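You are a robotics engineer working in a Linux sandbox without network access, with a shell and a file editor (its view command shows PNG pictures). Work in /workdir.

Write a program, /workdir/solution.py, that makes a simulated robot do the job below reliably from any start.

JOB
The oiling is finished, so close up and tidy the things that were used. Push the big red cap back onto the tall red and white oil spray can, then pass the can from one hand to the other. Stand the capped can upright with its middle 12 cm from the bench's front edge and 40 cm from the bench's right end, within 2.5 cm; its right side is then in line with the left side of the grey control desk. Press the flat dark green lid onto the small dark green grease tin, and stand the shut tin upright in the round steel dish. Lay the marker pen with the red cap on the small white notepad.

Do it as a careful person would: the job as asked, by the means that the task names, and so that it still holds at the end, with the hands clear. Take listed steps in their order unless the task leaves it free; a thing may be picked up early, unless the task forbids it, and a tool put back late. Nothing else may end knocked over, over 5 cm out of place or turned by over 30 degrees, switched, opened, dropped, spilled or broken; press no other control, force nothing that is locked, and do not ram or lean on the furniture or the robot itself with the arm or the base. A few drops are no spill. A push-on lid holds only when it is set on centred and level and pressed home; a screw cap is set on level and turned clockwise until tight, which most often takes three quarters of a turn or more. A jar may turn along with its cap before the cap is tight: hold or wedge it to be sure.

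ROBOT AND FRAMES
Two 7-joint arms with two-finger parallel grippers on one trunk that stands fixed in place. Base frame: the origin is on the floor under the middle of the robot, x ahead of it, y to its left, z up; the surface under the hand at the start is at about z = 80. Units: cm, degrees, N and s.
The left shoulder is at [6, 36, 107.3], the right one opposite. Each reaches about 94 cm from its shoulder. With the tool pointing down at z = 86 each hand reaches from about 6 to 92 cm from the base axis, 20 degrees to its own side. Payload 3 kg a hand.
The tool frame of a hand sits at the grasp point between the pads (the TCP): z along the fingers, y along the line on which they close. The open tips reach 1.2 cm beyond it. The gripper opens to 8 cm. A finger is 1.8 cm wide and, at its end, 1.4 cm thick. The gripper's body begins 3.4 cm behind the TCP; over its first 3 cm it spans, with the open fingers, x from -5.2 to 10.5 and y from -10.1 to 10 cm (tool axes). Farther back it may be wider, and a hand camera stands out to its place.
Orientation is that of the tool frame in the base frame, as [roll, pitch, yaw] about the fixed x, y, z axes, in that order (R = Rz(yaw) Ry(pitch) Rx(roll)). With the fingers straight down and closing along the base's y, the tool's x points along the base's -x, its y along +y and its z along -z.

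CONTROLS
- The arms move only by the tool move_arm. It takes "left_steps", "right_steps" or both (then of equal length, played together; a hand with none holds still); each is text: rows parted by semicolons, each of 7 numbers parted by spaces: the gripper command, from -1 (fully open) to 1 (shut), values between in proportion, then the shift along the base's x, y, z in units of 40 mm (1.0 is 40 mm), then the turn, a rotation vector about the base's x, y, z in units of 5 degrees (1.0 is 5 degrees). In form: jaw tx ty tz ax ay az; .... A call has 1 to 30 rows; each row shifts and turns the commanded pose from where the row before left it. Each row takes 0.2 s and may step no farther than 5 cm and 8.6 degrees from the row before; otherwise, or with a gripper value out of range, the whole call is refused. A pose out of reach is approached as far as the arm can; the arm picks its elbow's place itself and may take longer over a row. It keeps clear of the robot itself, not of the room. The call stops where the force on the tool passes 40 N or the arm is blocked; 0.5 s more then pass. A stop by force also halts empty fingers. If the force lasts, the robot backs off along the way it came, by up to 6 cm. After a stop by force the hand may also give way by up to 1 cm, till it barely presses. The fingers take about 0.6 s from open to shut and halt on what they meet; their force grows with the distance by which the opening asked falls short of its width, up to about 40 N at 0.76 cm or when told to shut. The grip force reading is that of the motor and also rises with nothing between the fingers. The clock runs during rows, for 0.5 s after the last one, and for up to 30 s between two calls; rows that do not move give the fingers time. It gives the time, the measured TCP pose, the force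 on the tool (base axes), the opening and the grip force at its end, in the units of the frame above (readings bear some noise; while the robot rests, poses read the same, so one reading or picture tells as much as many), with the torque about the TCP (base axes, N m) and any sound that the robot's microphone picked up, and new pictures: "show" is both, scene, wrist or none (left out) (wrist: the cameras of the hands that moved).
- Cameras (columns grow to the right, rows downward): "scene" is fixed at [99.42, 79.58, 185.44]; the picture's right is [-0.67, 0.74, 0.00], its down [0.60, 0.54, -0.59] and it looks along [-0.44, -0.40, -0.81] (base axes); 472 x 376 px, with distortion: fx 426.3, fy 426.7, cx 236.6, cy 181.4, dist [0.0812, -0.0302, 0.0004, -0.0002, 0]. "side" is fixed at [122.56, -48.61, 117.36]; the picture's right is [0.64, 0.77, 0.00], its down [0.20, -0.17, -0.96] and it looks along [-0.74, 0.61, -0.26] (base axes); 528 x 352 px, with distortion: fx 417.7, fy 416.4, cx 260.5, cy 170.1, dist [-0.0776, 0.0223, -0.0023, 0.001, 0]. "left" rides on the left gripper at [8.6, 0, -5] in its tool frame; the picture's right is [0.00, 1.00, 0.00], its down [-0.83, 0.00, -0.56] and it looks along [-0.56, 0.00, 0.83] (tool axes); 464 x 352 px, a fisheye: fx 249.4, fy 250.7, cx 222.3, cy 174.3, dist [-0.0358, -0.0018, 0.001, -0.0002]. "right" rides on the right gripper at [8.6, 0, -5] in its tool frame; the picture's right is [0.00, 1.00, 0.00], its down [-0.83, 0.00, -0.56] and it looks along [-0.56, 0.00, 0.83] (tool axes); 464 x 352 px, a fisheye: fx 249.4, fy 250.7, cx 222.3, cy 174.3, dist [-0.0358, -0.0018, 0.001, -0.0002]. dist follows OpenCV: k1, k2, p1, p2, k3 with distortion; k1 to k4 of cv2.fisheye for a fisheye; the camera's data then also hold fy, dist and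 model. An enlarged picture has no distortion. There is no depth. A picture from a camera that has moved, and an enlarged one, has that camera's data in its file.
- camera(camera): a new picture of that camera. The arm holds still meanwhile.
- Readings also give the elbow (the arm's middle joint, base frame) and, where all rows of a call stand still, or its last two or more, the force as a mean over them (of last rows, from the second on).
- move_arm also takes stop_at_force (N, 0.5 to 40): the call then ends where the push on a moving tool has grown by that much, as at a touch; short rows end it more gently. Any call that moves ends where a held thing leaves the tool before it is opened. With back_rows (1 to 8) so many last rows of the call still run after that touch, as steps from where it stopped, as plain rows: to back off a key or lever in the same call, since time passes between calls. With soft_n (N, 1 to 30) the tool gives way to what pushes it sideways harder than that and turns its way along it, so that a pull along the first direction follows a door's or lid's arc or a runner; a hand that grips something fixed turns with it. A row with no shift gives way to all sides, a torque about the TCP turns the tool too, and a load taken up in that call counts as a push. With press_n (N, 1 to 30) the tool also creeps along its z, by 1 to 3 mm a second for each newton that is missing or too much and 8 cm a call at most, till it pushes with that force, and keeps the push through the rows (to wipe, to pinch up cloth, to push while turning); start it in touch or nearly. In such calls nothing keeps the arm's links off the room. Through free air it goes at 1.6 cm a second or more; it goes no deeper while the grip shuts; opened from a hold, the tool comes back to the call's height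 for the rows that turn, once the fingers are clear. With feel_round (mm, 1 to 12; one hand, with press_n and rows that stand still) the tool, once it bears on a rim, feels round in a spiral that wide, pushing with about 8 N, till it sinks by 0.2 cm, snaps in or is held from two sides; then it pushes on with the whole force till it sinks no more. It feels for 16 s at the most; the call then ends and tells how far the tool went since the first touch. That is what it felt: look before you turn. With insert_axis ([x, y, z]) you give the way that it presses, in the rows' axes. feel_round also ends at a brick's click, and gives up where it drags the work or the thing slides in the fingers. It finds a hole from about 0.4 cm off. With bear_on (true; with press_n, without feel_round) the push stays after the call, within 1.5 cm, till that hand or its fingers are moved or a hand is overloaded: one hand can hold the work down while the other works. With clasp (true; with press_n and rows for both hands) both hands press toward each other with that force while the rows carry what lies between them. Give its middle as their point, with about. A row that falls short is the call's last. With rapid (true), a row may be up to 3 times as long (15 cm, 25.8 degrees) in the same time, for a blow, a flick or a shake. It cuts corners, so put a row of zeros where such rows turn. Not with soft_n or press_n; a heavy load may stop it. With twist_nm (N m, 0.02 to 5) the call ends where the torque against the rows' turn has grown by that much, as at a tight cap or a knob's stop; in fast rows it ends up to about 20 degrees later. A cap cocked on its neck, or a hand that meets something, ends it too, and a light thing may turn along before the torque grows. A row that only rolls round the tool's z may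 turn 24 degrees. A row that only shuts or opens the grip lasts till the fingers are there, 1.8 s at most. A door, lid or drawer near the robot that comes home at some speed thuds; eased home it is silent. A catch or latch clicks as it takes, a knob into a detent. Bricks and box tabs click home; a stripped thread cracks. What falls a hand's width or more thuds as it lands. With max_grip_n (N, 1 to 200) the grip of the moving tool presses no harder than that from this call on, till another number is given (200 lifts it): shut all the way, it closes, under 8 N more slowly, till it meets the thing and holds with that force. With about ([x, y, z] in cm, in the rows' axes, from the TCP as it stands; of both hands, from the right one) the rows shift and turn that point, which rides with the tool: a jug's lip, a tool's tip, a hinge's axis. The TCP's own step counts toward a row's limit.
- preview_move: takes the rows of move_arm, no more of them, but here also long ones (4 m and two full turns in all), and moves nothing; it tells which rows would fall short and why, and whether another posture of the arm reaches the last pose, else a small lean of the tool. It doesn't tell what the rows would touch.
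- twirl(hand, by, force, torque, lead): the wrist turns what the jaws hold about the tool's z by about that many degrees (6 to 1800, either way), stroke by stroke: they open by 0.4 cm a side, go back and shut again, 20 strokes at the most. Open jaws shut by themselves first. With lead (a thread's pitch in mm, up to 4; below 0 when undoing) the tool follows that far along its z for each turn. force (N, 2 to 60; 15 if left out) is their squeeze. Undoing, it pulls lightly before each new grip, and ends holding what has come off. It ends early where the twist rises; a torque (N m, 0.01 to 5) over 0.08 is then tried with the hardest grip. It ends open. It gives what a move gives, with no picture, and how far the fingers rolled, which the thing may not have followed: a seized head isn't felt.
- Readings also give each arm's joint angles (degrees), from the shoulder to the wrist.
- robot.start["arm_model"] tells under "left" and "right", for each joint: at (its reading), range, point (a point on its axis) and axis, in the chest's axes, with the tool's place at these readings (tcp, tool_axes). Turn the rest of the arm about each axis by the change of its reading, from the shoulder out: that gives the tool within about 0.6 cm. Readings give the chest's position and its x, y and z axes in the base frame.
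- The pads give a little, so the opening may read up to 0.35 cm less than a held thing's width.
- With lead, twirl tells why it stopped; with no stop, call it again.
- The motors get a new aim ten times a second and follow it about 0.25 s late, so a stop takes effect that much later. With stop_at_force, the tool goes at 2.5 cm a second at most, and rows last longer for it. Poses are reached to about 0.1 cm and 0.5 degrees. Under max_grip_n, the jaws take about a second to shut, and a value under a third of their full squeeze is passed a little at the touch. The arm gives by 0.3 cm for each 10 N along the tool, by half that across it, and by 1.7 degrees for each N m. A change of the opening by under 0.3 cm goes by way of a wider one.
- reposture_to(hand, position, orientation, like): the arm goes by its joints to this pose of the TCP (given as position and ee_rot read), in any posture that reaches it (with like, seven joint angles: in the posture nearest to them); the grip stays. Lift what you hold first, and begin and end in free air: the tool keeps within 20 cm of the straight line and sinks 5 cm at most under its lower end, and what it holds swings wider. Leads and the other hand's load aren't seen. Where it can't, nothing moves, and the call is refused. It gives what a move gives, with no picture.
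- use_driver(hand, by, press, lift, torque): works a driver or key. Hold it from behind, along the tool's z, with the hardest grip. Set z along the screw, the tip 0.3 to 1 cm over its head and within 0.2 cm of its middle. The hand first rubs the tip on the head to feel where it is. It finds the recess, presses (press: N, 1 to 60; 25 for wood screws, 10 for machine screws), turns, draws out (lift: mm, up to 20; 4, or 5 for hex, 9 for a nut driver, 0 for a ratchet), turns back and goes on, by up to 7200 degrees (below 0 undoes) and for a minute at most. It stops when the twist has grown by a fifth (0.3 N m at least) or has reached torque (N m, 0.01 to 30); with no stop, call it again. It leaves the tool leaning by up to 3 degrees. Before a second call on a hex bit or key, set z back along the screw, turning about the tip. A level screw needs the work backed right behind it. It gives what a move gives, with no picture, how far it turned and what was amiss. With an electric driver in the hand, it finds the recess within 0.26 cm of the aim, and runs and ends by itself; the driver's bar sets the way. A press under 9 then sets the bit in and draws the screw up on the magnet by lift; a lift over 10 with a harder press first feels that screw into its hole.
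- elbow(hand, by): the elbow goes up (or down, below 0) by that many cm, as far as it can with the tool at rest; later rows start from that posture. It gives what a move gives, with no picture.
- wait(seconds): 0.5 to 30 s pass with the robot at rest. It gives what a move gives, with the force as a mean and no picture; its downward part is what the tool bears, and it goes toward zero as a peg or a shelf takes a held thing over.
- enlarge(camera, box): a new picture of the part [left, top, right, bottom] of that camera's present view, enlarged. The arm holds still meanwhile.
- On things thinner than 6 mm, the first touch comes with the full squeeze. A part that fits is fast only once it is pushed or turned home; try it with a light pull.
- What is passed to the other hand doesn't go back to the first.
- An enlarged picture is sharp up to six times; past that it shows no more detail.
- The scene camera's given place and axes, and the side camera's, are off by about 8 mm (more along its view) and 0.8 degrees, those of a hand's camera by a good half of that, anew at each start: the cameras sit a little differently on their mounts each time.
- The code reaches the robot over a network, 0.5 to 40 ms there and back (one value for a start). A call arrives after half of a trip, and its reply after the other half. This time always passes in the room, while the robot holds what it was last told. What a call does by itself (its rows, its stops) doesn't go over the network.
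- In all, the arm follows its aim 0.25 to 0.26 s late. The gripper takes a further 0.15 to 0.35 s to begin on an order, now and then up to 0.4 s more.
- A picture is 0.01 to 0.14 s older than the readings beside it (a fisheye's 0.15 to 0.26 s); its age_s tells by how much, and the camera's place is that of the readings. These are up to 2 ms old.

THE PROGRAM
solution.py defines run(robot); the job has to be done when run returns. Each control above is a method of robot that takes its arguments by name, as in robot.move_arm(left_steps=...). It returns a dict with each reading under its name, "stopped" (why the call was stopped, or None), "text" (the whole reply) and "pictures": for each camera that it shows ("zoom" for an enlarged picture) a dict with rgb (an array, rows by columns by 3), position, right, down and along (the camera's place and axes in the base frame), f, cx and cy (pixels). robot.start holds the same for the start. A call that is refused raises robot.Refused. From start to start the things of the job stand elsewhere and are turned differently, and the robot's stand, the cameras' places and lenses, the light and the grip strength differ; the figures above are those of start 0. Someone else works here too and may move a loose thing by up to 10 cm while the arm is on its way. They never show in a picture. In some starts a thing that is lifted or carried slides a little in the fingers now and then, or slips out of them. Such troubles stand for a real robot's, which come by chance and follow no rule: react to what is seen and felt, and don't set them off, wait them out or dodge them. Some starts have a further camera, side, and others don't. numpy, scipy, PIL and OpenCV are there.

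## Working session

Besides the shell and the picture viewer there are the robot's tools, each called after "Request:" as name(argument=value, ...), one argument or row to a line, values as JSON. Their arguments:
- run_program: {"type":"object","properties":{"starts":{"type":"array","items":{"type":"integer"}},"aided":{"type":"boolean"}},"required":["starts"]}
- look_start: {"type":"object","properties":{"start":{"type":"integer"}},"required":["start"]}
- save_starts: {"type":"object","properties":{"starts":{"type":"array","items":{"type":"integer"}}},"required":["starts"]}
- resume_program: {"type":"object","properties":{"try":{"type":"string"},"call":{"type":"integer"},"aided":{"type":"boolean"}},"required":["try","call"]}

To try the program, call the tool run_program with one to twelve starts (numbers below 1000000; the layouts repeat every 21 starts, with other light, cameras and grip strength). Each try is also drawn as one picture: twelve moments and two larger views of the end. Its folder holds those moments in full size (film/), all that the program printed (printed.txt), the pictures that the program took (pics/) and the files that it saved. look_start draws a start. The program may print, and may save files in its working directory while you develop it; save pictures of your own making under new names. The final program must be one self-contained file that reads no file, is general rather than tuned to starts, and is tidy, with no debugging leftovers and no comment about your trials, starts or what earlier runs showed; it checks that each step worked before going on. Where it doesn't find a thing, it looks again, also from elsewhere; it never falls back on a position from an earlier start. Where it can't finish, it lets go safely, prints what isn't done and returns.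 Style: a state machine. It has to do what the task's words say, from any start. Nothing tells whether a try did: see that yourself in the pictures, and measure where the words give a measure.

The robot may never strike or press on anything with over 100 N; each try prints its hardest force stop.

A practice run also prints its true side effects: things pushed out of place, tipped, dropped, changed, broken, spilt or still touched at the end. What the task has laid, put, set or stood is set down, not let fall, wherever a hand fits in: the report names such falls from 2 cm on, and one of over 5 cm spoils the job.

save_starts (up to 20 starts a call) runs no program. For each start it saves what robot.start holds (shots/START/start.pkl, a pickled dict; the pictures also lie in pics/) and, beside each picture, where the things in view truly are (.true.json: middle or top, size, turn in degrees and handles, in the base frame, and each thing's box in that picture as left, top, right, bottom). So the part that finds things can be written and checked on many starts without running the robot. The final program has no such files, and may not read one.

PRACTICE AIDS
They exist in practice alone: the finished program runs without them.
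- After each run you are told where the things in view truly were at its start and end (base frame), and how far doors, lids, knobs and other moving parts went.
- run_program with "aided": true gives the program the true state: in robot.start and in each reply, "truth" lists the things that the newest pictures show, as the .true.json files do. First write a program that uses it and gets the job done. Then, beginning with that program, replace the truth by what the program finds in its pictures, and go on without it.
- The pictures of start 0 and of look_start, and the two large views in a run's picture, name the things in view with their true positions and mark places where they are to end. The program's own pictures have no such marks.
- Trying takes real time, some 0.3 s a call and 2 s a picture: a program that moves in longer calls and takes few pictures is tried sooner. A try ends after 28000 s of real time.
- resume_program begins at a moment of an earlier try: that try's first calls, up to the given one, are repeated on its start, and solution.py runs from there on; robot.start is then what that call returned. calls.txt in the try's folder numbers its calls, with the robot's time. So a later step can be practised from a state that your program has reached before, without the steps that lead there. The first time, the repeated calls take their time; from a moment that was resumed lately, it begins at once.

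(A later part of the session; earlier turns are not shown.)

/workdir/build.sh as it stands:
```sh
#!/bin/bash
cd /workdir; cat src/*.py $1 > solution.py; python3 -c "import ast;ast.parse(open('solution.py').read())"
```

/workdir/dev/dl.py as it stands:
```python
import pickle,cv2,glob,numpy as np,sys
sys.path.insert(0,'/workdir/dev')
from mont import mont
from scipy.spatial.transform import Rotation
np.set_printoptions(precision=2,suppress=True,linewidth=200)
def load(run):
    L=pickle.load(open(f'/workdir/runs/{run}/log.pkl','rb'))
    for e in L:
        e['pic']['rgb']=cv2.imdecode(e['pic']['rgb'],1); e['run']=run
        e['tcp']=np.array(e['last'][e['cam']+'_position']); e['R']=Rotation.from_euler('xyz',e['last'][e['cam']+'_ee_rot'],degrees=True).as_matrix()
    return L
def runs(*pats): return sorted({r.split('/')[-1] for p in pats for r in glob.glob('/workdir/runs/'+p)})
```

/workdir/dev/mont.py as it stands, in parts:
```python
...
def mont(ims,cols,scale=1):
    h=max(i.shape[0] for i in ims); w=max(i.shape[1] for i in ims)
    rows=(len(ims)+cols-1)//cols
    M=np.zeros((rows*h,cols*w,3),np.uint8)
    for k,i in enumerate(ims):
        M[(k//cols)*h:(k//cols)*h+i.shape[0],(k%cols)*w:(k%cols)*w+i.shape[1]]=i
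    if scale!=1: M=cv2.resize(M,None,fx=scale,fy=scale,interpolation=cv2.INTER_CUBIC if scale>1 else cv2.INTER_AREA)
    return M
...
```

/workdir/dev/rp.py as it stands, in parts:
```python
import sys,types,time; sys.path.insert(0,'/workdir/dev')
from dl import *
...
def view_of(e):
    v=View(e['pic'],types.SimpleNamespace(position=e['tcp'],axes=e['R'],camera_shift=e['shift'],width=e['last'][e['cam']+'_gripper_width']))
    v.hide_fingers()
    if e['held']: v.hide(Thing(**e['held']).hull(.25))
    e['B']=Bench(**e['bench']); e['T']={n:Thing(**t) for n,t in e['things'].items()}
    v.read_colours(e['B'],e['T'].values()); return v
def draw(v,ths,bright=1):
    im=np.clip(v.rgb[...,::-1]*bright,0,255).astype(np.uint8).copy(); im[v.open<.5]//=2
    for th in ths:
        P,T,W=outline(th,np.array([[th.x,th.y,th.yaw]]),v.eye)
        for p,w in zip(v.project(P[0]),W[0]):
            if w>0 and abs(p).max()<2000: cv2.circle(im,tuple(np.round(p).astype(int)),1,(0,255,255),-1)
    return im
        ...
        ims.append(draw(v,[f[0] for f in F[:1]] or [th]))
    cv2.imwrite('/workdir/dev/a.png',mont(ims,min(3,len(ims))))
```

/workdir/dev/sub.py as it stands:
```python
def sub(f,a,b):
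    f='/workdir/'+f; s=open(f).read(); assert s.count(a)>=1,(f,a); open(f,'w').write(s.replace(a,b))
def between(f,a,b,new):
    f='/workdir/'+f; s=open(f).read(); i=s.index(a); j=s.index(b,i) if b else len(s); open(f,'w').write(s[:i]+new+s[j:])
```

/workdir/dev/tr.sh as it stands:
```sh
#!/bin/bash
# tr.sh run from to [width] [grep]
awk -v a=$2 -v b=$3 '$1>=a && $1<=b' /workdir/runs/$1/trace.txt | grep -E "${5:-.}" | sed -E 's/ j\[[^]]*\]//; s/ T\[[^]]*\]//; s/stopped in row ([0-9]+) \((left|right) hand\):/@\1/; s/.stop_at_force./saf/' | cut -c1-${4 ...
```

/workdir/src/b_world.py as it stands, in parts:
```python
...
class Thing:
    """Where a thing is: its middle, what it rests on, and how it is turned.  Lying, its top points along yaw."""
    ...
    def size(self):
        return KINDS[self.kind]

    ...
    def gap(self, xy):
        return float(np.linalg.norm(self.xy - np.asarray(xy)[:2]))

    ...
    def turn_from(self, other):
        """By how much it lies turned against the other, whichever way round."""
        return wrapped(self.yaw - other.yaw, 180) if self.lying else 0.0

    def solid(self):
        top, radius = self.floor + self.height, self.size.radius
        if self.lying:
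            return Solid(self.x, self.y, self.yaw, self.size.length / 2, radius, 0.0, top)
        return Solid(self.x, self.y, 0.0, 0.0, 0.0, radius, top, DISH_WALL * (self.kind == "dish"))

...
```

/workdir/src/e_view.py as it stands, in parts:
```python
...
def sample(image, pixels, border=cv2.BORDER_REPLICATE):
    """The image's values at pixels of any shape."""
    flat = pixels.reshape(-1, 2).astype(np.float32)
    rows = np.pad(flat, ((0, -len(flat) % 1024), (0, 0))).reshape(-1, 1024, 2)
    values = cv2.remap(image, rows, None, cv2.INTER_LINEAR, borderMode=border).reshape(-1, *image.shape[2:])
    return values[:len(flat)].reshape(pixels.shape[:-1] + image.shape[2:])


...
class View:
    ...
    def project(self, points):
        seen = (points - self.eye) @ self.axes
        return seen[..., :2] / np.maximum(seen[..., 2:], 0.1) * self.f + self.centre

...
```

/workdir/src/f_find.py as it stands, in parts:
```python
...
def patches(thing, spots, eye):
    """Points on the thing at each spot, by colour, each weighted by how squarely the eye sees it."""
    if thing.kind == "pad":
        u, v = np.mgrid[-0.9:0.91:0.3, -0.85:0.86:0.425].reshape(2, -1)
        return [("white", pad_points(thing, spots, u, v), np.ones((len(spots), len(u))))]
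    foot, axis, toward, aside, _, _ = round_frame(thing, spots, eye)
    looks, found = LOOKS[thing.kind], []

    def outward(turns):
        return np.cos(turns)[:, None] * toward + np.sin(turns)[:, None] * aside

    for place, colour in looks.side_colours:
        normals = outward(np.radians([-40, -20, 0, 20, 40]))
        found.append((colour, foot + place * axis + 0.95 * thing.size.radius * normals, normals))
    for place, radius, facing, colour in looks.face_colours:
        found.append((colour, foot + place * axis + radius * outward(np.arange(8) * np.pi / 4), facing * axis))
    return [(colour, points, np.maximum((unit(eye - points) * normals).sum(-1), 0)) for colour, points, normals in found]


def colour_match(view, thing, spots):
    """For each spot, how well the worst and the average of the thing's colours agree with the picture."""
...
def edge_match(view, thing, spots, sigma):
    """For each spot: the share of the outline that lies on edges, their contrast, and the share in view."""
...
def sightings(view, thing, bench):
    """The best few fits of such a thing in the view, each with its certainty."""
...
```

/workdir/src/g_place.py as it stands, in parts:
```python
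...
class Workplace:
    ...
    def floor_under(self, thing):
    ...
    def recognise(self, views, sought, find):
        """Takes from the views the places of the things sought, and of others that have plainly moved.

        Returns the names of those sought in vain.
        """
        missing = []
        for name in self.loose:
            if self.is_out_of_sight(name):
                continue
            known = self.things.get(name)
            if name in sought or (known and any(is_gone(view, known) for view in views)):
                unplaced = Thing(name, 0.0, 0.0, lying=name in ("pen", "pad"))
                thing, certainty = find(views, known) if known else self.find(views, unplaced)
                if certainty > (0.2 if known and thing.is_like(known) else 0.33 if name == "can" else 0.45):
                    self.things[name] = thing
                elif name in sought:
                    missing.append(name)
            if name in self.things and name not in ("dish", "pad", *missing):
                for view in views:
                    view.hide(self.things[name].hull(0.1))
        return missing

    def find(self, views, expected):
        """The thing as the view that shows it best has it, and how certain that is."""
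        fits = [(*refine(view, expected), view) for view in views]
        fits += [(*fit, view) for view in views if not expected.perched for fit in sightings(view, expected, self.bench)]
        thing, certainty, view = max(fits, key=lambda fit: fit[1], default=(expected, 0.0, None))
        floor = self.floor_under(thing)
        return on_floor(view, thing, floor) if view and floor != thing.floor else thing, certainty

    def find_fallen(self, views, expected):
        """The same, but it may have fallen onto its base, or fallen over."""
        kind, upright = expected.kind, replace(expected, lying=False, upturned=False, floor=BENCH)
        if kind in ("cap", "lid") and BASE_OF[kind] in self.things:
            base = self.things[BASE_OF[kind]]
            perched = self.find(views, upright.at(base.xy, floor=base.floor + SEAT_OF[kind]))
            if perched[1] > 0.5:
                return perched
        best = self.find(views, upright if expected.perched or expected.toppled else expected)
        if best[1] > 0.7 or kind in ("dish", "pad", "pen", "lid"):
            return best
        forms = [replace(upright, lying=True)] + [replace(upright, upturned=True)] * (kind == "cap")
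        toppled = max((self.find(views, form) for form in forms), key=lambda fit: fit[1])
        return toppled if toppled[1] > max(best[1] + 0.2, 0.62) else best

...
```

```bash
cd /workdir && dev/tr.sh 027_start1 82 90 200; cat > /tmp/t.py <<'EOF'
import sys; sys.path.insert(0,'/workdir/dev')
from rp import *
ims=[]
for a in sys.argv[1:]:
    run,n=a.split(':'); e=[e for e in load(run) if e['n']==int(n)][0]; v=view_of(e); t=e['truth']['cap']; print(a,t['centre'],t['yaw'],t['tilt'])
    for f in (dict(),dict(lying=True),dict(upturned=True)):
        F=sorted(sightings(v,Thing('cap',0,0,**f),e['B']),key=lambda f:-f[1])
        if not F: continue
        r,c=F[0]; sp=np.array([[r.x,r.y,r.yaw]])
        print('   ',f,r.xy,'yaw %.0f c %.2f sup %.2f col %.2f'%(r.yaw,c,edge_match(v,r,sp,.8)[0][0],colour_match(v,r,sp)[0]),[(col,round(float((sample(v.colours[col],v.project(p))*w).sum()/(w.sum()+1e-9)),2),round(float(w.sum()),1)) for col,p,w in patches(r,sp,v.eye)])
        im=draw(v,[r]); p=v.project(np.array(t['centre'])).astype(int); h=int(6*v.f/np.linalg.norm(v.eye-t['centre'])); im=cv2.copyMakeBorder(im,200,200,200,200,0)[p[1]+200-h:p[1]+200+h,p[0]+200-h:p[0]+200+h]
        ims.append(cv2.resize(im,(300,300)))
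cv2.imwrite('/workdir/dev/a.png',mont(ims,3))
EOF
cp /tmp/t.py dev/capfit.py; python3 dev/capfit.py 027_start1:101 027_start1:104 027_start1:109 027_start1:113
```

```text
82 pic left turn_over/pick/look_again
82   seen cap [0.12 0.07] tilt 180 UPTURNED missing []
83 t179.1 turn_over/pick/feel/_move_arm l n10 {saf: 5.0} -> [65.82, 37.65, 83.39] [179.9, 24.0, 150.0] w7.93 F[0.5, 0.2, -0.5]  
84 t180.7 turn_over/pick/close/set_opening/_move_arm l n1  -> [65.82, 37.66, 83.38] [179.9, 24.0, 150.0] w6.57 F[-0.11, -0.04, -0.14]  
84   route cap 1.1s (66 38 h0.0) (66 38 h0.0) (66 38 h3.0) (66 39 h3.0) (66 39 h3.9) (66 39 h3.9) (66 39 h3.9)
85 t186.2 turn_over/travel/move/_move_arm l n19  -> [65.5, 38.96, 87.43] [-179.9, 24.1, -140.0] w6.57 F[0.1, -0.9, -0.4]  
86 t190.1 turn_over/move/_move_arm l n13  -> [65.58, 38.91, 87.45] [179.6, -56.0, -109.8] w6.57 F[0.9, 0.3, 0.8]  
87 t193.9 turn_over/lower/feel/_move_arm l n24 {saf: 3.0} -> [65.51, 38.91, 83.79] [179.6, -56.0, -109.7] w6.57 F[-0.2, 0.4, 0.2] @17 touch 
88 t195.8 turn_over/lower/let_go/set_opening/_move_arm l n1  -> [65.54, 39.02, 83.8] [179.6, -56.0, -109.7] w7.96 F[0.04, 0.03, 0.06]  
89 t197.3 turn_over/withdraw/move/_move_arm l n5  -> [67.71, 44.64, 88.33] [-179.6, -56.0, -110.5] w7.96 F[0.5, -0.2, 0.6]  
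90 t199.6 turn_over/withdraw/move/_move_arm l n5  -> [69.93, 50.64, 106.65] [-179.5, -56.0, -110.5] w7.96 F[0.1, 0.3, 0.1]  
027_start1:101 [65.9, 38.7, 83.3] -20.0 90
    {} [66.18 39.59] yaw 0 c 0.45 sup 0.81 col 0.74 [('red', 1.0, 2.5), ('red', 1.0, 2.6), ('red', 1.0, 6.0), ('bright red', 0.83, 6.0), ('deep red', 0.0, 0.0)]
    {'lying': True} [66.12 38.77] yaw 69 c 0.68 sup 0.93 col 0.92 [('red', 1.0, 3.3), ('red', 1.0, 3.2), ('red', 0.0, 0.0), ('bright red', 0.0, 0.0), ('deep red', 0.95, 4.8)]
    {'upturned': True} [66.2  39.45] yaw 0 c 0.35 sup 0.80 col 0.60 [('red', 1.0, 2.6), ('red', 1.0, 2.5), ('red', 0.0, 0.0), ('bright red', 0.0, 0.0), ('deep red', 0.24, 6.0)]
027_start1:104 [65.9, 38.7, 83.3] -20.0 90
    {} [65.97 38.77] yaw 0 c 0.64 sup 0.70 col 0.91 [('red', 0.15, 0.5), ('red', 0.35, 0.5), ('red', 1.0, 7.8), ('bright red', 0.99, 7.8), ('deep red', 0.0, 0.0)]
    {'lying': True} [66.   38.67] yaw 250 c 0.65 sup 0.90 col 0.72 [('red', 1.0, 4.2), ('red', 1.0, 4.2), ('red', 0.95, 1.1), ('bright red', 0.66, 1.1), ('deep red', 0.0, 0.0)]
    {'upturned': True} [76.15 18.19] yaw 0 c 0.10 sup 0.35 col 0.27 [('red', 0.69, 1.9), ('red', 0.9, 1.8), ('red', 0.0, 0.0), ('bright red', 0.0, 0.0), ('deep red', 0.13, 6.9)]
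027_start1:109 [65.9, 38.7, 83.3] -20.0 90
    {} [66.1  37.92] yaw 0 c 0.43 sup 0.51 col 0.85 [('red', 0.48, 1.6), ('red', 1.0, 1.8), ('red', 1.0, 6.1), ('bright red', 0.85, 6.1), ('deep red', 0.0, 0.0)]
    {'lying': True} [65.97 38.72] yaw 250 c 0.95 sup 0.98 col 0.98 [('red', 1.0, 4.1), ('red', 1.0, 4.0), ('red', 0.0, 0.0), ('bright red', 0.0, 0.0), ('deep red', 0.0, 0.0)]
027_start1:113 [65.9, 38.7, 83.3] -20.0 90
    {} [67.04 38.11] yaw 0 c 0.40 sup 0.49 col 0.81 [('red', 1.0, 1.9), ('red', 1.0, 2.4), ('red', 1.0, 5.0), ('bright red', 0.78, 5.0), ('deep red', 0.0, 0.0)]
    {'lying': True} [66.   38.74] yaw 250 c 0.96 sup 0.99 col 0.98 [('red', 1.0, 4.0), ('red', 1.0, 3.9), ('red', 0.0, 0.0), ('bright red', 0.0, 0.0), ('deep red', 0.0, 0.0)]
    {'upturned': True} [66.74 38.06] yaw 0 c 0.26 sup 0.46 col 0.57 [('red', 1.0, 2.3), ('red', 1.0, 1.9), ('red', 0.0, 0.0), ('bright red', 0.0, 0.0), ('deep red', 0.44, 5.1)]
```

View /workdir/dev/a.png

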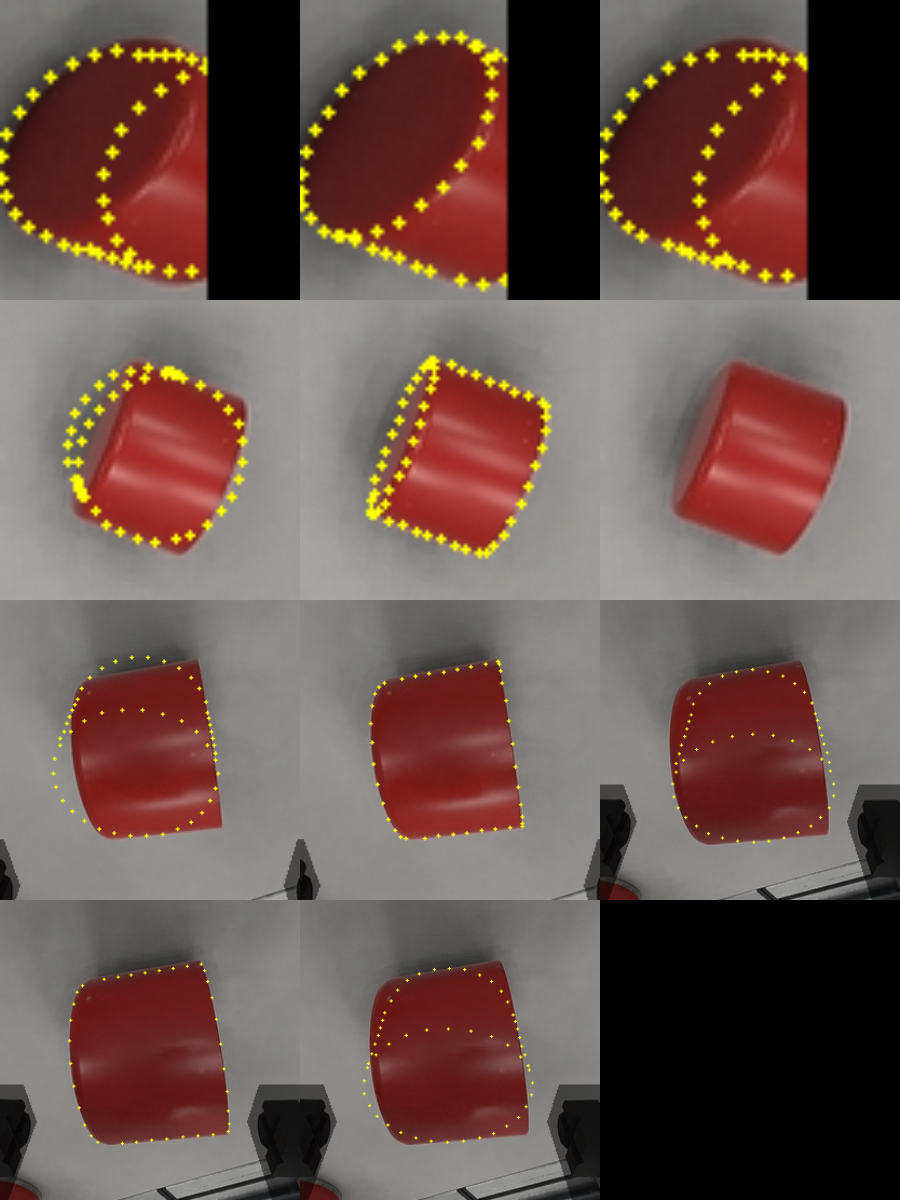

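```bash
cd /workdir && cat > /tmp/e10.py <<'EOF'
import sys; sys.path.insert(0,'/workdir/dev')
from sub import *
sub('src/f_find.py','''    for place, radius, facing, colour in looks.face_colours:
''','''    for place, radius, facing, colour in looks.face_colours:
        colour = "red" if thing.lying and "red" in colour else colour       # only light from above tells the shades
''')
sub('src/g_place.py','if best[1] > 0.7 or','if best[1] > 0.8 or')
sub('src/g_place.py','max(best[1] + 0.2, 0.62)','max(best[1] + 0.1, 0.62)')
sub('src/g_place.py','''        floor = self.floor_under(thing)
        return on_floor''','''        floor = self.floor_under(thing)
        return on_floor''')
sub('src/g_place.py','''                    self.things[name] = thing
                elif''','''                    self.things[name] = thing.pointing_as(known) if known else thing
                elif''')
sub('src/b_world.py','''    def solid(self):''','''    def pointing_as(self, known):
        """The ends of a squat thing look alike, so one that still lies there is taken to point as it did."""
        if self.size.squat and self.lying and known.lying and self.gap(known.xy) < 4:
            return replace(self, yaw=known.yaw + self.turn_from(known))
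        return self

    def solid(self):''')
EOF
python3 /tmp/e10.py;  OMP_NUM_THREADS=1 OPENBLAS_NUM_THREADS=1 timeout 570 python3 dev/evround.py no 027_start1 024_start10 024_start11 | cut -c1-230 | awk 'NR<60'
```

```text
024_start10:15 10s miss [] 
024_start10:62 20s miss []
     cap d0.2 lying 0 up 1 floor 80.0 yaw 0 | true [71.3, 43.1, 82.3] tilt 180 yaw 60.0 [(False, False, 93, 0.02), (False, False, 80, 0.15), (True, False, 80, 0.84), (False, True, 80, 0.94)] 
024_start10:116 16s miss []
     cap d0.2 lying 0 up 1 floor 80.0 yaw 0 | true [71.1, 43.1, 82.3] tilt 180 yaw 60.0 [(False, False, 93, 0.02), (False, False, 80, 0.14), (True, False, 80, 0.83), (False, True, 80, 0.93)] 
024_start10:169 15s miss [] 
024_start10:223 16s miss []
     cap d0.2 lying 0 up 1 floor 80.0 yaw 0 | true [71.3, 42.9, 82.3] tilt 180 yaw 31.0 [(False, False, 93, 0.03), (False, False, 80, 0.17), (True, False, 80, 0.84), (False, True, 80, 0.94)] 
024_start10:280 13s miss []
     cap d0.2 lying 0 up 1 floor 80.0 yaw 0 | true [71.2, 42.9, 82.3] tilt 180 yaw 30.0 [(False, False, 93, 0.02), (False, False, 80, 0.17), (True, False, 80, 0.83), (False, True, 80, 0.94)] 
024_start10:333 10s miss []
     cap d0.2 lying 0 up 1 floor 80.0 yaw 0 | true [71.4, 42.8, 82.3] tilt 180 yaw 30.0 [(False, False, 93, 0.02), (False, False, 80, 0.14), (True, False, 80, 0.83), (False, True, 80, 0.94)] 
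024_start10:388 11s miss [] 
024_start10:440 10s miss []
     cap d0.2 lying 0 up 1 floor 80.0 yaw 0 | true [71.5, 43.0, 82.3] tilt 180 yaw -29.0 [(False, False, 93, 0.02), (False, False, 80, 0.18), (True, False, 80, 0.84), (False, True, 80, 0.94)] 
024_start10:494 10s miss []
     cap d0.2 lying 0 up 1 floor 80.0 yaw 0 | true [71.6, 43.1, 82.3] tilt 180 yaw -29.0 [(False, False, 93, 0.02), (False, False, 80, 0.19), (True, False, 80, 0.82), (False, True, 80, 0.93)] 
024_start10:548 9s miss []
     cap d0.1 lying 0 up 1 floor 80.0 yaw 0 | true [71.6, 43.1, 82.3] tilt 180 yaw -29.0 [(False, False, 93, 0.02), (False, False, 80, 0.16), (True, False, 80, 0.84), (False, True, 80, 0.94)] 
024_start10:602 9s miss [] 
024_start10:659 10s miss []
     cap d0.2 lying 0 up 1 floor 80.0 yaw 0 | true [71.6, 42.9, 82.3] tilt 180 yaw -13.0 [(False, False, 93, 0.02), (False, False, 80, 0.32), (True, False, 80, 0.82), (False, True, 80, 0.93)] 
024_start10:712 9s miss [] 
024_start11:18 11s miss [] 
024_start11:51 10s miss [] 
024_start11:86 7s miss [] 
024_start11:119 8s miss []
     cap d0.4 lying 0 up 0 floor 93.0 yaw 0 | true [76.2, 23.0, 95.4] tilt 0 yaw -89.0 [(False, False, 93, 0.7)] 
024_start11:143 6s miss []
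     cap d0.4 lying 0 up 0 floor 93.0 yaw 0 | true [76.2, 23.0, 95.4] tilt 0 yaw -89.0 [(False, False, 93, 0.71)]
     can d1.2 lying 0 up 0 floor 80.0 yaw 0 | true [76.2, 23.0, 88.1] tilt 0 yaw -90.0 [] 
024_start11:181 4s miss []
     cap d0.2 lying 0 up 0 floor 93.0 yaw 0 | true [76.3, 23.0, 95.3] tilt 0 yaw -89.0 [(False, False, 93, 0.74)] 
024_start11:213 7s miss []
     cap d0.2 lying 0 up 0 floor 93.0 yaw 0 | true [76.3, 23.0, 95.3] tilt 0 yaw -89.0 [(False, False, 93, 0.74)] 
024_start11:246 5s miss []
     cap d0.2 lying 0 up 0 floor 93.0 yaw 0 | true [76.3, 23.0, 95.3] tilt 0 yaw -89.0 [(False, False, 93, 0.74)] 
024_start11:275 6s miss []
     cap d0.3 lying 0 up 0 floor 93.0 yaw 0 | true [76.2, 23.0, 95.3] tilt 0 yaw -89.0 [(False, False, 93, 0.74)] 
024_start11:309 9s miss []
     cap d0.2 lying 0 up 0 floor 93.0 yaw 0 | true [76.2, 23.0, 95.3] tilt 0 yaw -90.0 [(False, False, 93, 0.69)] 
024_start11:342 6s miss []
     cap d0.3 lying 0 up 0 floor 93.0 yaw 0 | true [76.2, 23.0, 95.3] tilt 0 yaw -89.0 [(False, False, 93, 0.72)] 
024_start11:374 9s miss []
     cap d0.3 lying 0 up 0 floor 93.0 yaw 0 | true [76.2, 23.0, 95.3] tilt 0 yaw -90.0 [(False, False, 93, 0.71)] 
024_start11:404 9s miss []
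     cap d0.3 lying 0 up 0 floor 93.0 yaw 0 | true [76.2, 23.0, 95.3] tilt 0 yaw -90.0 [(False, False, 93, 0.75)] 
024_start11:434 9s miss []
     cap d0.3 lying 0 up 0 floor 93.0 yaw 0 | true [76.2, 23.0, 95.3] tilt 0 yaw -90.0 [(False, False, 93, 0.7)] 
027_start1:15 6s miss [] 
027_start1:63 13s miss []
     cap d0.2 lying 0 up 1 floor 80.0 yaw 0 | true [65.8, 37.5, 82.3] tilt 180 yaw 170.0 [(False, False, 93, 0.02), (False, False, 80, 0.16), (True, False, 80, 0.8), (False, True, 80, 0.89)] 
027_start1:94 15s miss []
     cap d0.1 lying 1 up 0 floor 80.0 yaw 250 | true [65.9, 38.7, 83.3] tilt 90 yaw -20.0 [(False, False, 93, 0.02), (False, False, 80, 0.64), (True, False, 80, 0.86), (False, True, 80, 0.35)] 
027_start1:149 17s miss []
     cap d0.1 lying 1 up 0 floor 80.0 yaw 250 | true [65.9, 38.7, 83.3] tilt 90 yaw -20.0 [(False, False, 93, 0.03), (False, False, 80, 0.63), (True, False, 80, 0.86), (False, True, 80, 0.39)] 
027_start1:186 15s miss []
     cap d0.1 lying 1 up 0 floor 80.0 yaw 250 | true [65.9, 38.7, 83.3] tilt 90 yaw -20.0 [(False, False, 93, 0.03), (False, False, 80, 0.62), (True, False, 80, 0.86), (False, True, 80, 0.36)] 
027_start1:241 15s miss []
```

```bash
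cd /workdir && sed -i 's/^INJECT=.*/INJECT=dict(cap=(16,24),tin=(6,9))/; s/^TILT=.*/TILT=dict(tin=5)/' dev/inject.py && ./build.sh "dev/hook.py dev/inject.py"
```

```text
(no output)
```

Request:
run_program(
  starts=[1,3,7,12,16,18],
  aided=true,
)

```text
start 1: the program ran to its end; ended at 360 s after 205 calls; force stops 0; side effects: grease tin tipped; grease tin was dropped, not set down; picture: runs/028_start1/film.png
truly, at the start (base frame, cm): penetrating oil can middle [76.2, 18.0, 88.1], turned -90.0 degrees; front of the bench top [68.2, 30.0, 80.0], turned -90.0 degrees; grease tin middle [74.0, -4.4, 82.5], turned 156.0 degrees; parts dish top [63.3, 11.2, 81.4], turned -98.0 degrees; marker pen middle [78.0, -26.0, 80.9], turned -90.0 degrees; pad of test records middle [61.7, -21.4, 80.4], turned 86.0 degrees; grease tin lid middle [77.0, -12.0, 80.5], turned -90.0 degrees; steel parts dish middle [63.3, 11.2, 82.1], turned -98.0 degrees; lid middle [75.0, 30.0, 82.3], turned -90.0 degrees; tray of finished cylinders middle [89.2, -25.5, 80.6], turned -90.0 degrees; end cap middle [91.5, -25.6, 82.9], turned -50.0 degrees
truly, at the end (base frame, cm): penetrating oil can middle [66.3, -10.1, 88.1], turned -171.0 degrees; front of the bench top [68.2, 30.0, 80.0], turned -90.0 degrees; grease tin middle [88.0, 7.9, 82.9], turned -100.0 degrees; parts dish top [63.3, 11.2, 81.4], turned -98.0 degrees; marker pen middle [78.0, -26.0, 80.9], turned -90.0 degrees; pad of test records middle [61.7, -21.4, 80.4], turned 86.0 degrees; lid middle [66.3, -10.1, 95.3], turned -129.0 degrees; end cap middle [91.7, -20.6, 82.9], turned -90.0 degrees; end cap middle [91.5, -25.6, 82.9], turned -50.0 degrees; finished cylinder middle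 [91.7, -20.6, 81.5], turned -90.0 degrees; tray of finished cylinders middle [89.2, -25.5, 80.6], turned -90.0 degrees; finished cylinder middle [91.5, -25.6, 81.5], turned -50.0 degrees; end cap middle [91.7, -30.6, 82.9], turned -10.0 degrees; finished cylinder middle [91.7, -30.6, 81.5], turned -10.0 degrees; grease tin lid middle [85.7, 8.3, 82.9], turned 80.0 degrees; steel parts dish middle [63.3, 11.2, 82.1], turned -98.0 degrees
truly, parts that move: upper coils slides from 0 (shut) to 8 (open) mm: 0 at the start, 0 to 0 on the way, 0 at the end; spring feeder slide slides from 0 (shut) to 66 (open) mm: 0 at the start, 0 to 0 on the way, 0 at the end
   inject cap call 55 at [73.35, 25.77, 99.47] h 17.4
cap_can: the cap slipped out of the left hand
   at call 55
   inject tin call 185 at [74.07, -4.43, 93.66] h 8.9
stow_tin: the tin slipped out of the right hand
   at call 185
survey: the right arm fell short of its aim: out of reach
   at call 193
survey: the right arm fell short of its aim: out of reach
   at call 198
survey: the right arm fell short of its aim: out of reach
   at call 203
Not done: stand the tin in the dish; lay the pen on the notepad

start 3: the program ran to its end; ended at 495 s after 294 calls; force stops 0; side effects: none; picture: runs/028_start3/film.png
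truly, at the start (base frame, cm): penetrating oil can middle [67.3, 18.7, 88.1], turned -61.0 degrees; front of the bench top [58.2, 30.0, 80.0], turned -90.0 degrees; grease tin middle [70.8, 0.7, 82.5], turned -21.0 degrees; parts dish top [51.0, 18.0, 81.4], turned 102.0 degrees; marker pen middle [67.4, -22.6, 80.9], turned -101.0 degrees; pad of test records middle [50.7, -24.7, 80.4], turned 28.0 degrees; grease tin lid middle [67.0, -12.0, 80.5], turned -90.0 degrees; lid middle [65.0, 30.0, 82.3], turned -90.0 degrees; steel parts dish middle [51.0, 18.0, 82.1], turned 102.0 degrees; tray of finished cylinders middle [79.2, -25.5, 80.6], turned -90.0 degrees; end cap middle [81.5, -25.6, 82.9], turned -50.0 degrees; end cap middle [81.7, -20.6, 82.9], turned -90.0 degrees; end cap middle [81.7, -30.6, 82.9], turned -10.0 degrees; finished cylinder middle [81.5, -25.6, 81.5], turned -50.0 degrees; finished cylinder middle [81.7, -20.6, 81.5], turned -90.0 degrees
truly, at the end (base frame, cm): penetrating oil can middle [55.9, -10.1, 88.1], turned -120.0 degrees; front of the bench top [58.2, 30.0, 80.0], turned -90.0 degrees; grease tin middle [50.8, 18.2, 83.9], turned -19.0 degrees; parts dish top [51.0, 18.0, 81.4], turned 102.0 degrees; marker pen middle [50.8, -24.7, 81.7], turned -151.0 degrees; pad of test records middle [50.8, -24.7, 80.4], turned 28.0 degrees; grease tin lid middle [50.8, 18.2, 86.2], turned -178.0 degrees; lid middle [55.9, -10.1, 95.3], turned -70.0 degrees; steel parts dish middle [51.0, 18.0, 82.1], turned 102.0 degrees
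truly, parts that move: spring feeder slide slides from 0 (shut) to 66 (open) mm: 0 at the start, 0 to 0 on the way, 0 at the end; upper coils slides from 0 (shut) to 8 (open) mm: 0 at the start, 0 to 0 on the way, 0 at the end
   inject cap call 56 at [65.46, 26.28, 98.38] h 16.2
cap_can: the cap slipped out of the left hand
   at call 56
   inject tin call 223 at [67.22, 8.01, 87.04] h 2.3
stow_tin: the tin slipped out of the left hand
   at call 223
The job is done.

start 7: the program ran to its end; ended at 447 s after 255 calls; force stops 0; side effects: none; picture: runs/028_start7/film.png
truly, at the start (base frame, cm): penetrating oil can middle [76.0, 20.3, 88.1], turned -167.0 degrees; front of the bench top [63.2, 35.0, 80.0], turned -90.0 degrees; grease tin middle [75.8, 3.9, 82.5], turned -118.0 degrees; parts dish top [59.1, 14.4, 81.4], turned 123.0 degrees; marker pen middle [73.5, -20.4, 80.9], turned 80.0 degrees; pad of test records middle [56.1, -20.3, 80.4], turned 30.0 degrees; lid middle [70.0, 35.0, 82.3], turned -90.0 degrees; steel parts dish middle [59.1, 14.4, 82.1], turned 123.0 degrees; grease tin lid middle [72.0, -7.0, 80.5], turned -90.0 degrees
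truly, at the end (base frame, cm): penetrating oil can middle [61.1, -4.9, 88.1], turned 133.0 degrees; front of the bench top [63.2, 35.0, 80.0], turned -90.0 degrees; grease tin middle [58.7, 14.3, 83.9], turned -110.0 degrees; parts dish top [59.1, 14.4, 81.4], turned 123.0 degrees; marker pen middle [56.3, -20.5, 81.7], turned 30.0 degrees; pad of test records middle [56.1, -20.3, 80.4], turned 30.0 degrees; grease tin lid middle [58.7, 14.3, 86.2], turned 20.0 degrees
truly, parts that move: spring feeder slide slides from 0 (shut) to 66 (open) mm: 0 at the start, 0 to 0 on the way, 0 at the end; upper coils slides from 0 (shut) to 8 (open) mm: 0 at the start, 0 to 0 on the way, 0 at the end
   inject cap call 55 at [71.25, 26.63, 94.88] h 12.7
cap_can: the cap slipped out of the left hand
   at call 55
   inject tin call 185 at [74.61, 5.14, 87.13] h 2.4
stow_tin: the tin slipped out of the left hand
   at call 185
The job is done.

start 12: the program ran to its end; ended at 595 s after 311 calls; force stops 0; side effects: none; picture: runs/028_start12/film.png
truly, at the start (base frame, cm): penetrating oil can middle [75.7, 25.4, 88.1], turned 79.0 degrees; front of the bench top [63.2, 40.0, 80.0], turned -90.0 degrees; grease tin middle [52.7, 0.8, 82.5], turned 6.0 degrees; parts dish top [56.2, 21.3, 81.4], turned -32.0 degrees; marker pen middle [70.0, -6.9, 80.9], turned -178.0 degrees; pad of test records middle [55.9, -13.1, 80.4], turned -77.0 degrees; steel parts dish middle [56.2, 21.3, 82.1], turned -32.0 degrees; grease tin lid middle [72.0, -2.0, 80.5], turned -90.0 degrees; lid middle [70.0, 40.0, 82.3], turned -90.0 degrees
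truly, at the end (base frame, cm): penetrating oil can middle [61.3, 0.4, 88.1], turned 39.0 degrees; front of the bench top [63.2, 40.0, 80.0], turned -90.0 degrees; grease tin middle [56.0, 21.3, 83.9], turned 141.0 degrees; parts dish top [56.2, 21.3, 81.4], turned -32.0 degrees; marker pen middle [56.0, -12.9, 81.7], turned 103.0 degrees; pad of test records middle [55.9, -13.1, 80.4], turned -77.0 degrees; grease tin lid middle [56.0, 21.3, 86.2], turned -88.0 degrees; steel parts dish middle [56.2, 21.3, 82.1], turned -32.0 degrees
truly, parts that move: upper coils slides from 0 (shut) to 8 (open) mm: 0 at the start, 0 to 0 on the way, 0 at the end; spring feeder slide slides from 0 (shut) to 66 (open) mm: 0 at the start, 0 to 0 on the way, 0 at the end
   inject tin call 37 at [55.75, -2.45, 86.91] h 4.3
make_room: the tin slipped out of the left hand
   at call 37
   inject cap call 121 at [71.39, 32.52, 96.4] h 14.3
cap_can: the cap slipped out of the left hand
   at call 121
The job is done.

start 16: the program ran to its end; ended at 1056 s after 580 calls; force stops 0; side effects: none; picture: runs/028_start16/film.png
truly, at the start (base frame, cm): penetrating oil can middle [80.2, 23.7, 88.1], turned 51.0 degrees; front of the bench top [68.2, 35.0, 80.0], turned -90.0 degrees; grease tin middle [75.4, 11.2, 82.5], turned -123.0 degrees; parts dish top [62.5, 15.3, 81.4], turned -5.0 degrees; marker pen middle [78.0, -21.0, 80.9], turned -90.0 degrees; pad of test records middle [68.7, -20.8, 80.4], turned -173.0 degrees; grease tin lid middle [77.0, -7.0, 80.5], turned -90.0 degrees; steel parts dish middle [62.5, 15.3, 82.1], turned -5.0 degrees; end cap middle [91.7, -15.7, 82.9], turned -90.0 degrees; end cap middle [91.5, -20.6, 82.9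], turned -50.0 degrees; tray of finished cylinders middle [89.2, -20.5, 80.6], turned -90.0 degrees; end cap middle [91.7, -25.7, 82.9], turned -10.0 degrees; finished cylinder middle [91.7, -15.7, 81.5], turned -90.0 degrees; finished cylinder middle [91.5, -20.6, 81.5], turned -50.0 degrees
truly, at the end (base frame, cm): penetrating oil can middle [66.6, -5.2, 88.1], turned -10.0 degrees; front of the bench top [68.2, 35.0, 80.0], turned -90.0 degrees; grease tin middle [62.6, 14.8, 83.9], turned -136.0 degrees; parts dish top [62.9, 14.7, 81.4], turned -2.0 degrees; marker pen middle [68.7, -20.8, 81.7], turned -172.0 degrees; pad of test records middle [68.6, -20.8, 80.4], turned -173.0 degrees; grease tin lid middle [62.6, 14.8, 86.2], turned 65.0 degrees
truly, parts that move: upper coils slides from 0 (shut) to 8 (open) mm: 0 at the start, 0 to 0 on the way, 0 at the end; spring feeder slide slides from 0 (shut) to 66 (open) mm: 0 at the start, 0 to 0 on the way, 0 at the end
make_room: the lid slipped out of the left hand
   at call 40
make_room: the lid slipped out of the left hand
   at call 71
make_room: the fingers missed the lid
   at call 103
make_room: the hand met something on its way to the lid
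   at call 132
   inject cap call 183 at [77.14, 30.64, 103.84] h 21.7
cap_can: the cap slipped out of the left hand
   at call 183
shut_tin: the left hand met something on its way down
   at call 288
shut_tin: the left hand met something on its way down
   at call 313
shut_tin: the left hand met something on its way down
   at call 340
shut_tin: the left hand met something on its way down
   at call 367
shut_tin: the left hand met something on its way down
   at call 393
   inject tin call 457 at [73.98, 11.41, 87.2] h 2.4
stow_tin: the tin slipped out of the left hand
   at call 457
draw_back: the left arm fell short of its aim: out of reach
lay_pen: the pen slipped out of the right hand
   at call 512
The job is done.

start 18: the program ran to its end; ended at 554 s after 265 calls; force stops 0; side effects: none; picture: runs/028_start18/film.png
truly, at the start (base frame, cm): penetrating oil can middle [80.9, 28.7, 88.1], turned 111.0 degrees; front of the bench top [68.2, 40.0, 80.0], turned -90.0 degrees; grease tin middle [79.1, 9.6, 82.5], turned 180.0 degrees; parts dish top [60.0, 21.5, 81.4], turned 99.0 degrees; marker pen middle [76.8, -16.1, 80.9], turned -129.0 degrees; pad of test records middle [66.2, -15.0, 80.4], turned -90.0 degrees; steel parts dish middle [60.0, 21.5, 82.1], turned 99.0 degrees; grease tin lid middle [77.0, -2.0, 80.5], turned -90.0 degrees; lid middle [75.0, 40.0, 82.3], turned -90.0 degrees; end cap middle [91.5, -15.6, 82.9], turned -50.0 degrees; end cap middle [91.7, -10.7, 82.9], turned -90.0 degrees; tray of finished cylinders middle [89.2, -15.5, 80.6], turned -90.0 degrees; end cap middle [91.7, -20.7, 82.9], turned -10.0 degrees
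truly, at the end (base frame, cm): penetrating oil can middle [80.9, 28.7, 88.1], turned 111.0 degrees; front of the bench top [68.2, 40.0, 80.0], turned -90.0 degrees; grease tin middle [79.1, 9.6, 82.5], turned 180.0 degrees; parts dish top [60.0, 21.5, 81.4], turned 99.0 degrees; marker pen middle [76.8, -16.1, 80.9], turned -129.0 degrees; pad of test records middle [66.2, -15.0, 80.4], turned -90.0 degrees; lid middle [75.0, 33.8, 83.7], turned -65.0 degrees; grease tin lid middle [71.2, 31.2, 80.5], turned -90.0 degrees; steel parts dish middle [60.0, 21.5, 82.1], turned 99.0 degrees; upper coils middle [102.0, 26.3, 92.9], slid to 0.0 (shut 0.0, open 0.8); coil spring middle [102.0, 26.3, 92.1], turned -90.0 degrees; red disc part middle [101.1, 44.5, 83.9], turned -90.0 degrees
truly, parts that move: upper coils slides from 0 (shut) to 8 (open) mm: 0 at the start, 0 to 0 on the way, 0 at the end; spring feeder slide slides from 0 (shut) to 66 (open) mm: 0 at the start, 0 to 0 on the way, 0 at the end
   inject cap call 55 at [75.73, 34.22, 103.94] h 21.8
cap_can: the cap slipped out of the left hand
   at call 55
turn_over: no hand gets at the cap
   at call 71
turn_over: no hand gets at the cap
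   at call 87
turn_over: no hand gets at the cap
   at call 103
turn_over: no hand gets at the cap
   at call 119
turn_over: no hand gets at the cap
   at call 135
turn_over: no hand gets at the cap
   at call 151
turn_over: no hand gets at the cap
   at call 167
turn_over: no hand gets at the cap
   at call 183
turn_over: no hand gets at the cap
   at call 199
turn_over: no hand gets at the cap
   at call 215
turn_over: no hand gets at the cap
   at call 231
turn_over: no hand gets at the cap
   at call 247
turn_over: no hand gets at the cap
   at call 263
Not done: push the cap onto the can; pass the can to the other hand; stand the can in its place; press the lid onto the tin; stand the tin in the dish; lay the pen on the notepad
```

```bash
cd /workdir && awk '$1>=185 && $1<=194' runs/028_start1/trace.txt | sed -E 's/ T\[[^]]*\]//' | cut -c1-330; echo; dev/tr.sh 028_start16 36 135 200 "route|seen|touch|close|held"; dev/tr.sh 028_start16 135 400 200 "route|seen lid|touch"
```

```text
185 t340.0 stow_tin/bring/travel/move/_move_arm r n19  -> [74.07, -4.43, 93.66] [-145.1, -11.6, 28.2] w0.00 F[0.17, 0.02, 0.19] j[-18, 58, 53, 79, -8, 54, -192]  
186 t340.7 draw_back/draw_back/halt/_move_arm l n1  -> [41.92, 46.17, 109.91] [180.0, -0.1, 179.9] w7.98 F[0.03, -0.1, -0.13] j[-18, -32, 2, 146, 1, 66, -17]  
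187 t341.4 draw_back/draw_back/halt/_move_arm r n1  -> [74.07, -4.43, 93.65] [-145.1, -11.6, 28.2] w0.00 F[0.04, 0.08, -0.13] j[-18, 58, 53, 79, -8, 54, -192]  
188 t342.6 draw_back/draw_back/set_opening/_move_arm r n1  -> [74.07, -4.43, 93.65] [-145.1, -11.6, 28.2] w1.21 F[-0.01, 0.01, -0.05] j[-18, 58, 53, 79, -8, 54, -192]  
189 t345.3 draw_back/draw_back/withdraw/move/_move_arm r n11  -> [74.93, -8.48, 99.72] [179.8, -13.9, 36.2] w1.21 F[-0.2, 0.4, -0.7] j[-10, 38, 40, 88, -26, 50, -181]  
190 t347.9 survey/look_round/travel/move/_move_arm r n30  -> [71.85, -17.06, 102.79] [179.9, -11.1, 79.0] w8.03 F[0.5, 0.0, 0.4] j[-40, 87, 105, 89, -82, 96, -209]  {'right hand out of reach, approached as far as the arm can': 'row 9 (row 9: joint 7 at its end (1 is at the shoulder); short by 1.0 cm and 5.0 degrees)'}
191 t348.7 survey/look_round/travel/move/_move_arm r n2  -> [71.8, -17.01, 102.82] [179.8, -11.1, 79.5] w8.03 F[0.6, 0.7, 0.2] j[-38, 95, 112, 89, -90, 103, -209]  {'right hand out of reach, approached as far as the arm can': 'row 1 (row 1: joint 7 at its end (1 is at the shoulder); short by 1.4 cm and 6.0 degrees)'}
192 t349.4 survey/look_round/travel/move/_move_arm r n23  -> [71.8, -17.1, 102.82] [179.9, -11.0, 79.4] w8.03 F[0.7, -0.5, 0.1] j[-38, 95, 112, 89, -90, 103, -209]  {'right hand out of reach, approached as far as the arm can': 'row 1 (row 1: joint 7 at its end (1 is at the shoulder); short by 1.4 cm and 7.0 degrees)'}
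193 t350.1 survey/look_round/travel/move/_move_arm r n23  -> [71.8, -17.1, 102.82] [179.9, -11.0, 79.4] w8.03 F[-0.5, -0.1, 0.9] j[-38, 95, 112, 89, -90, 103, -209]  {'right hand out of reach, approached as far as the arm can': 'row 1 (row 1: joint 7 at its end (1 is at the shoulder); short by 1.5 cm and 7.0 degrees)'}
194 t350.9 draw_back/draw_back/halt/_move_arm l n1  -> [41.94, 46.19, 109.91] [180.0, -0.1, 179.9] w7.98 F[0.19, 0.12, -0.15] j[-18, -32, 2, 146, 1, 66, -17]  

36   seen lid [0.01 0.07] missing []
38 t73.8 make_room/pick/close/set_opening/_move_arm l n1  -> [76.98, -6.96, 81.49] [-179.8, -15.9, -14.8] w4.57 F[0.19, 0.04, -0.01]  
38   route lid 0.9s (77 -7 h0.0) (77 -7 h0.0) (77 -7 h1.2) (68 3 h1.2) (68 3 h5.2) (68 5 h5.2) (68 5 h6.2) (63 15 h6.2) (63 15 h6.2) (62 27 h6.2) (62 27 h5.2) (62 29 h5.2) (62 29 h1.2)
40 t83.5 make_room/put/travel/move/_move_arm l n24  -> [63.44, 15.38, 87.71] [179.9, -15.7, 155.1] w0.01 F[0.3, 0.0, -0.1] @9 the held thing left the tool 
58   seen dish [ 0.09 -0.76], pad [ 0.19 -0.22], cap [-0.04 -0.13], can [0.58 0.17], tin [-0.05 -0.01], pen [ 0.37 -0.08], lid [-0.06 -0.02] missing []
63   seen lid [ 0.09 -0.02] missing []
67   seen lid [ 0.09 -0.04] missing []
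68 t138.3 make_room/pick/feel/_move_arm l n7 {saf: 5.0} -> [64.56, 12.13, 83.13] [179.6, 0.1, 120.3] w5.65 F[-1.5, 1.2, 3.1] @7 touch 
70 t140.7 make_room/pick/close/set_opening/_move_arm l n1  -> [64.6, 12.04, 83.25] [-179.7, 0.1, 120.0] w4.56 F[-0.6, 0.71, 1.18]  
70   route lid 1.0s (65 12 h1.4) (65 12 h1.4) (65 12 h4.9) (64 14 h4.9) (64 14 h5.9) (63 18 h5.9) (63 18 h5.9) (65 23 h5.9) (65 23 h5.9) (69 25 h5.9) (69 25 h4.9) (70 25 h4.9) (70 25 h2.9) (70 25 h2.9
71 t144.0 make_room/put/travel/move/_move_arm l n30  -> [64.15, 14.47, 86.67] [-179.8, 0.2, 125.5] w0.01 F[-0.3, 0.5, 0.5] @9 the held thing left the tool 
89   seen dish [ 0.07 -0.73], pad [ 0.22 -0.22], cap [-0.02 -0.16], can [0.53 0.07], tin [-0.05 -0.03], pen [ 0.37 -0.3 ], lid [-0.03 -0.02] missing []
94   seen lid [ 0.13 -0.03] missing []
98   seen lid [ 0.13 -0.05] missing []
100 t197.9 make_room/pick/feel/_move_arm l n7 {saf: 5.0} -> [64.68, 12.03, 83.53] [179.9, 0.2, 120.1] w5.68 F[-1.0, 0.2, 0.3] @7 touch 
103 t200.9 make_room/pick/close/set_opening/_move_arm l n1  -> [64.73, 12.08, 83.71] [-180.0, 0.1, 120.1] w0.00 F[0.02, -0.07, 0.07]  
121   seen dish [ 0.17 -0.78], pad [ 0.22 -0.17], cap [-0.02 -0.16], can [0.6  0.15], tin [ 0.   -0.01], pen [ 0.39 -0.1 ], lid [0.   0.02] missing []
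126   seen lid [ 0.15 -0.  ] missing []
130   seen lid [0.15 0.02] missing []
132 t255.8 make_room/pick/feel/_move_arm l n7 {saf: 5.0} -> [64.87, 11.85, 83.62] [179.6, 0.0, 119.9] w5.66 F[-2.0, 0.6, 2.1] @7 touch 
165   route pen 1.1s (78 -17 h0.0) (78 -17 h0.0) (78 -17 h2.0) (79 -21 h2.0) (79 -21 h3.0) (79 -22 h3.0) (79 -22 h2.0) (79 -22 h2.0) (79 -22 h2.0) (78 -27 h2.0) (78 -27 h2.0) (75 -31 h2.0) (75 -31 h2.
167 t341.5 make_room/put/set_down/lower/feel/_move_arm r n12 {saf: 3.0} -> [74.89, -31.24, 81.57] [-179.8, 0.0, -179.4] w1.55 F[-0.3, -0.1, 0.7] @10 touch 
182   route cap 1.0s (75 35 h0.0) (75 35 h0.0) (75 35 h4.2) (75 34 h4.2) (75 34 h11.2) (76 34 h11.2) (76 34 h12.7) (77 31 h12.7) (77 31 h21.7) (81 24 h21.7) (81 24 h21.0)
211   route cap 1.0s (77 31 h0.0) (77 31 h0.0) (77 31 h4.3) (79 39 h4.3) (79 39 h4.3) (78 39 h4.3) (78 39 h4.3) (74 32 h4.3) (74 32 h4.3)
213 t436.0 make_room/put/set_down/lower/feel/_move_arm l n22 {saf: 3.0} -> [74.24, 32.03, 82.09] [-179.9, 25.7, 150.1] w6.55 F[-0.1, -0.3, 0.5] @19 touch 
226   route cap 1.1s (74 32 h0.0) (74 32 h0.0) (74 32 h4.3) (75 32 h4.3) (75 32 h11.3) (75 31 h11.3) (75 31 h12.8) (76 30 h12.8) (76 30 h21.8) (81 24 h21.8) (81 24 h21.1)
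264   route can 0.9s (80 24 h0.0) (80 24 h0.0) (80 24 h4.2) (80 17 h4.2) (80 17 h10.2) (79 12 h10.2) (79 12 h10.2) (77 4 h10.2) (77 4 h4.2) (76 2 h4.2) (76 2 h4.2) (66 -5 h4.2) (66 -5 h4.2)
277 t535.6 stand_can/lower/feel/_move_arm r n21 {saf: 3.0} -> [66.53, -5.84, 87.78] [-7.1, -89.6, -82.6] w6.50 F[0.3, -0.8, -0.1] @19 touch 
286   seen lid [0.1  0.05] missing []
288 t558.3 shut_tin/pick/descend/feel/_move_arm l n8 {saf: 5.0} -> [65.19, 11.77, 85.42] [-179.7, 0.0, -150.1] w6.85 F[1.5, -1.4, 2.5] @8 touch 
311   seen lid [0.05 0.1 ] missing []
313 t604.2 shut_tin/pick/descend/feel/_move_arm l n7 {saf: 5.0} -> [65.22, 11.91, 85.43] [179.9, 0.0, -150.0] w6.89 F[-0.5, 1.3, 3.2] @7 touch 
338   seen lid [0.15 0.02] missing []
340 t651.8 shut_tin/pick/descend/feel/_move_arm l n7 {saf: 5.0} -> [65.21, 11.84, 85.4] [-179.7, 0.0, -150.1] w6.88 F[-0.7, 0.3, 1.8] @7 touch 
365   seen lid [0.15 0.07] missing []
367 t700.4 shut_tin/pick/descend/feel/_move_arm l n9 {saf: 5.0} -> [65.51, 11.9, 85.4] [-179.4, 0.3, -150.4] w6.85 F[0.9, 0.8, 2.7] @9 touch 
391   seen lid [0.15 0.07] missing []
393 t748.3 shut_tin/pick/descend/feel/_move_arm l n8 {saf: 5.0} -> [65.1, 11.63, 85.46] [-179.9, 0.1, -150.1] w6.85 F[0.5, 0.8, 1.9] @8 touch 
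```

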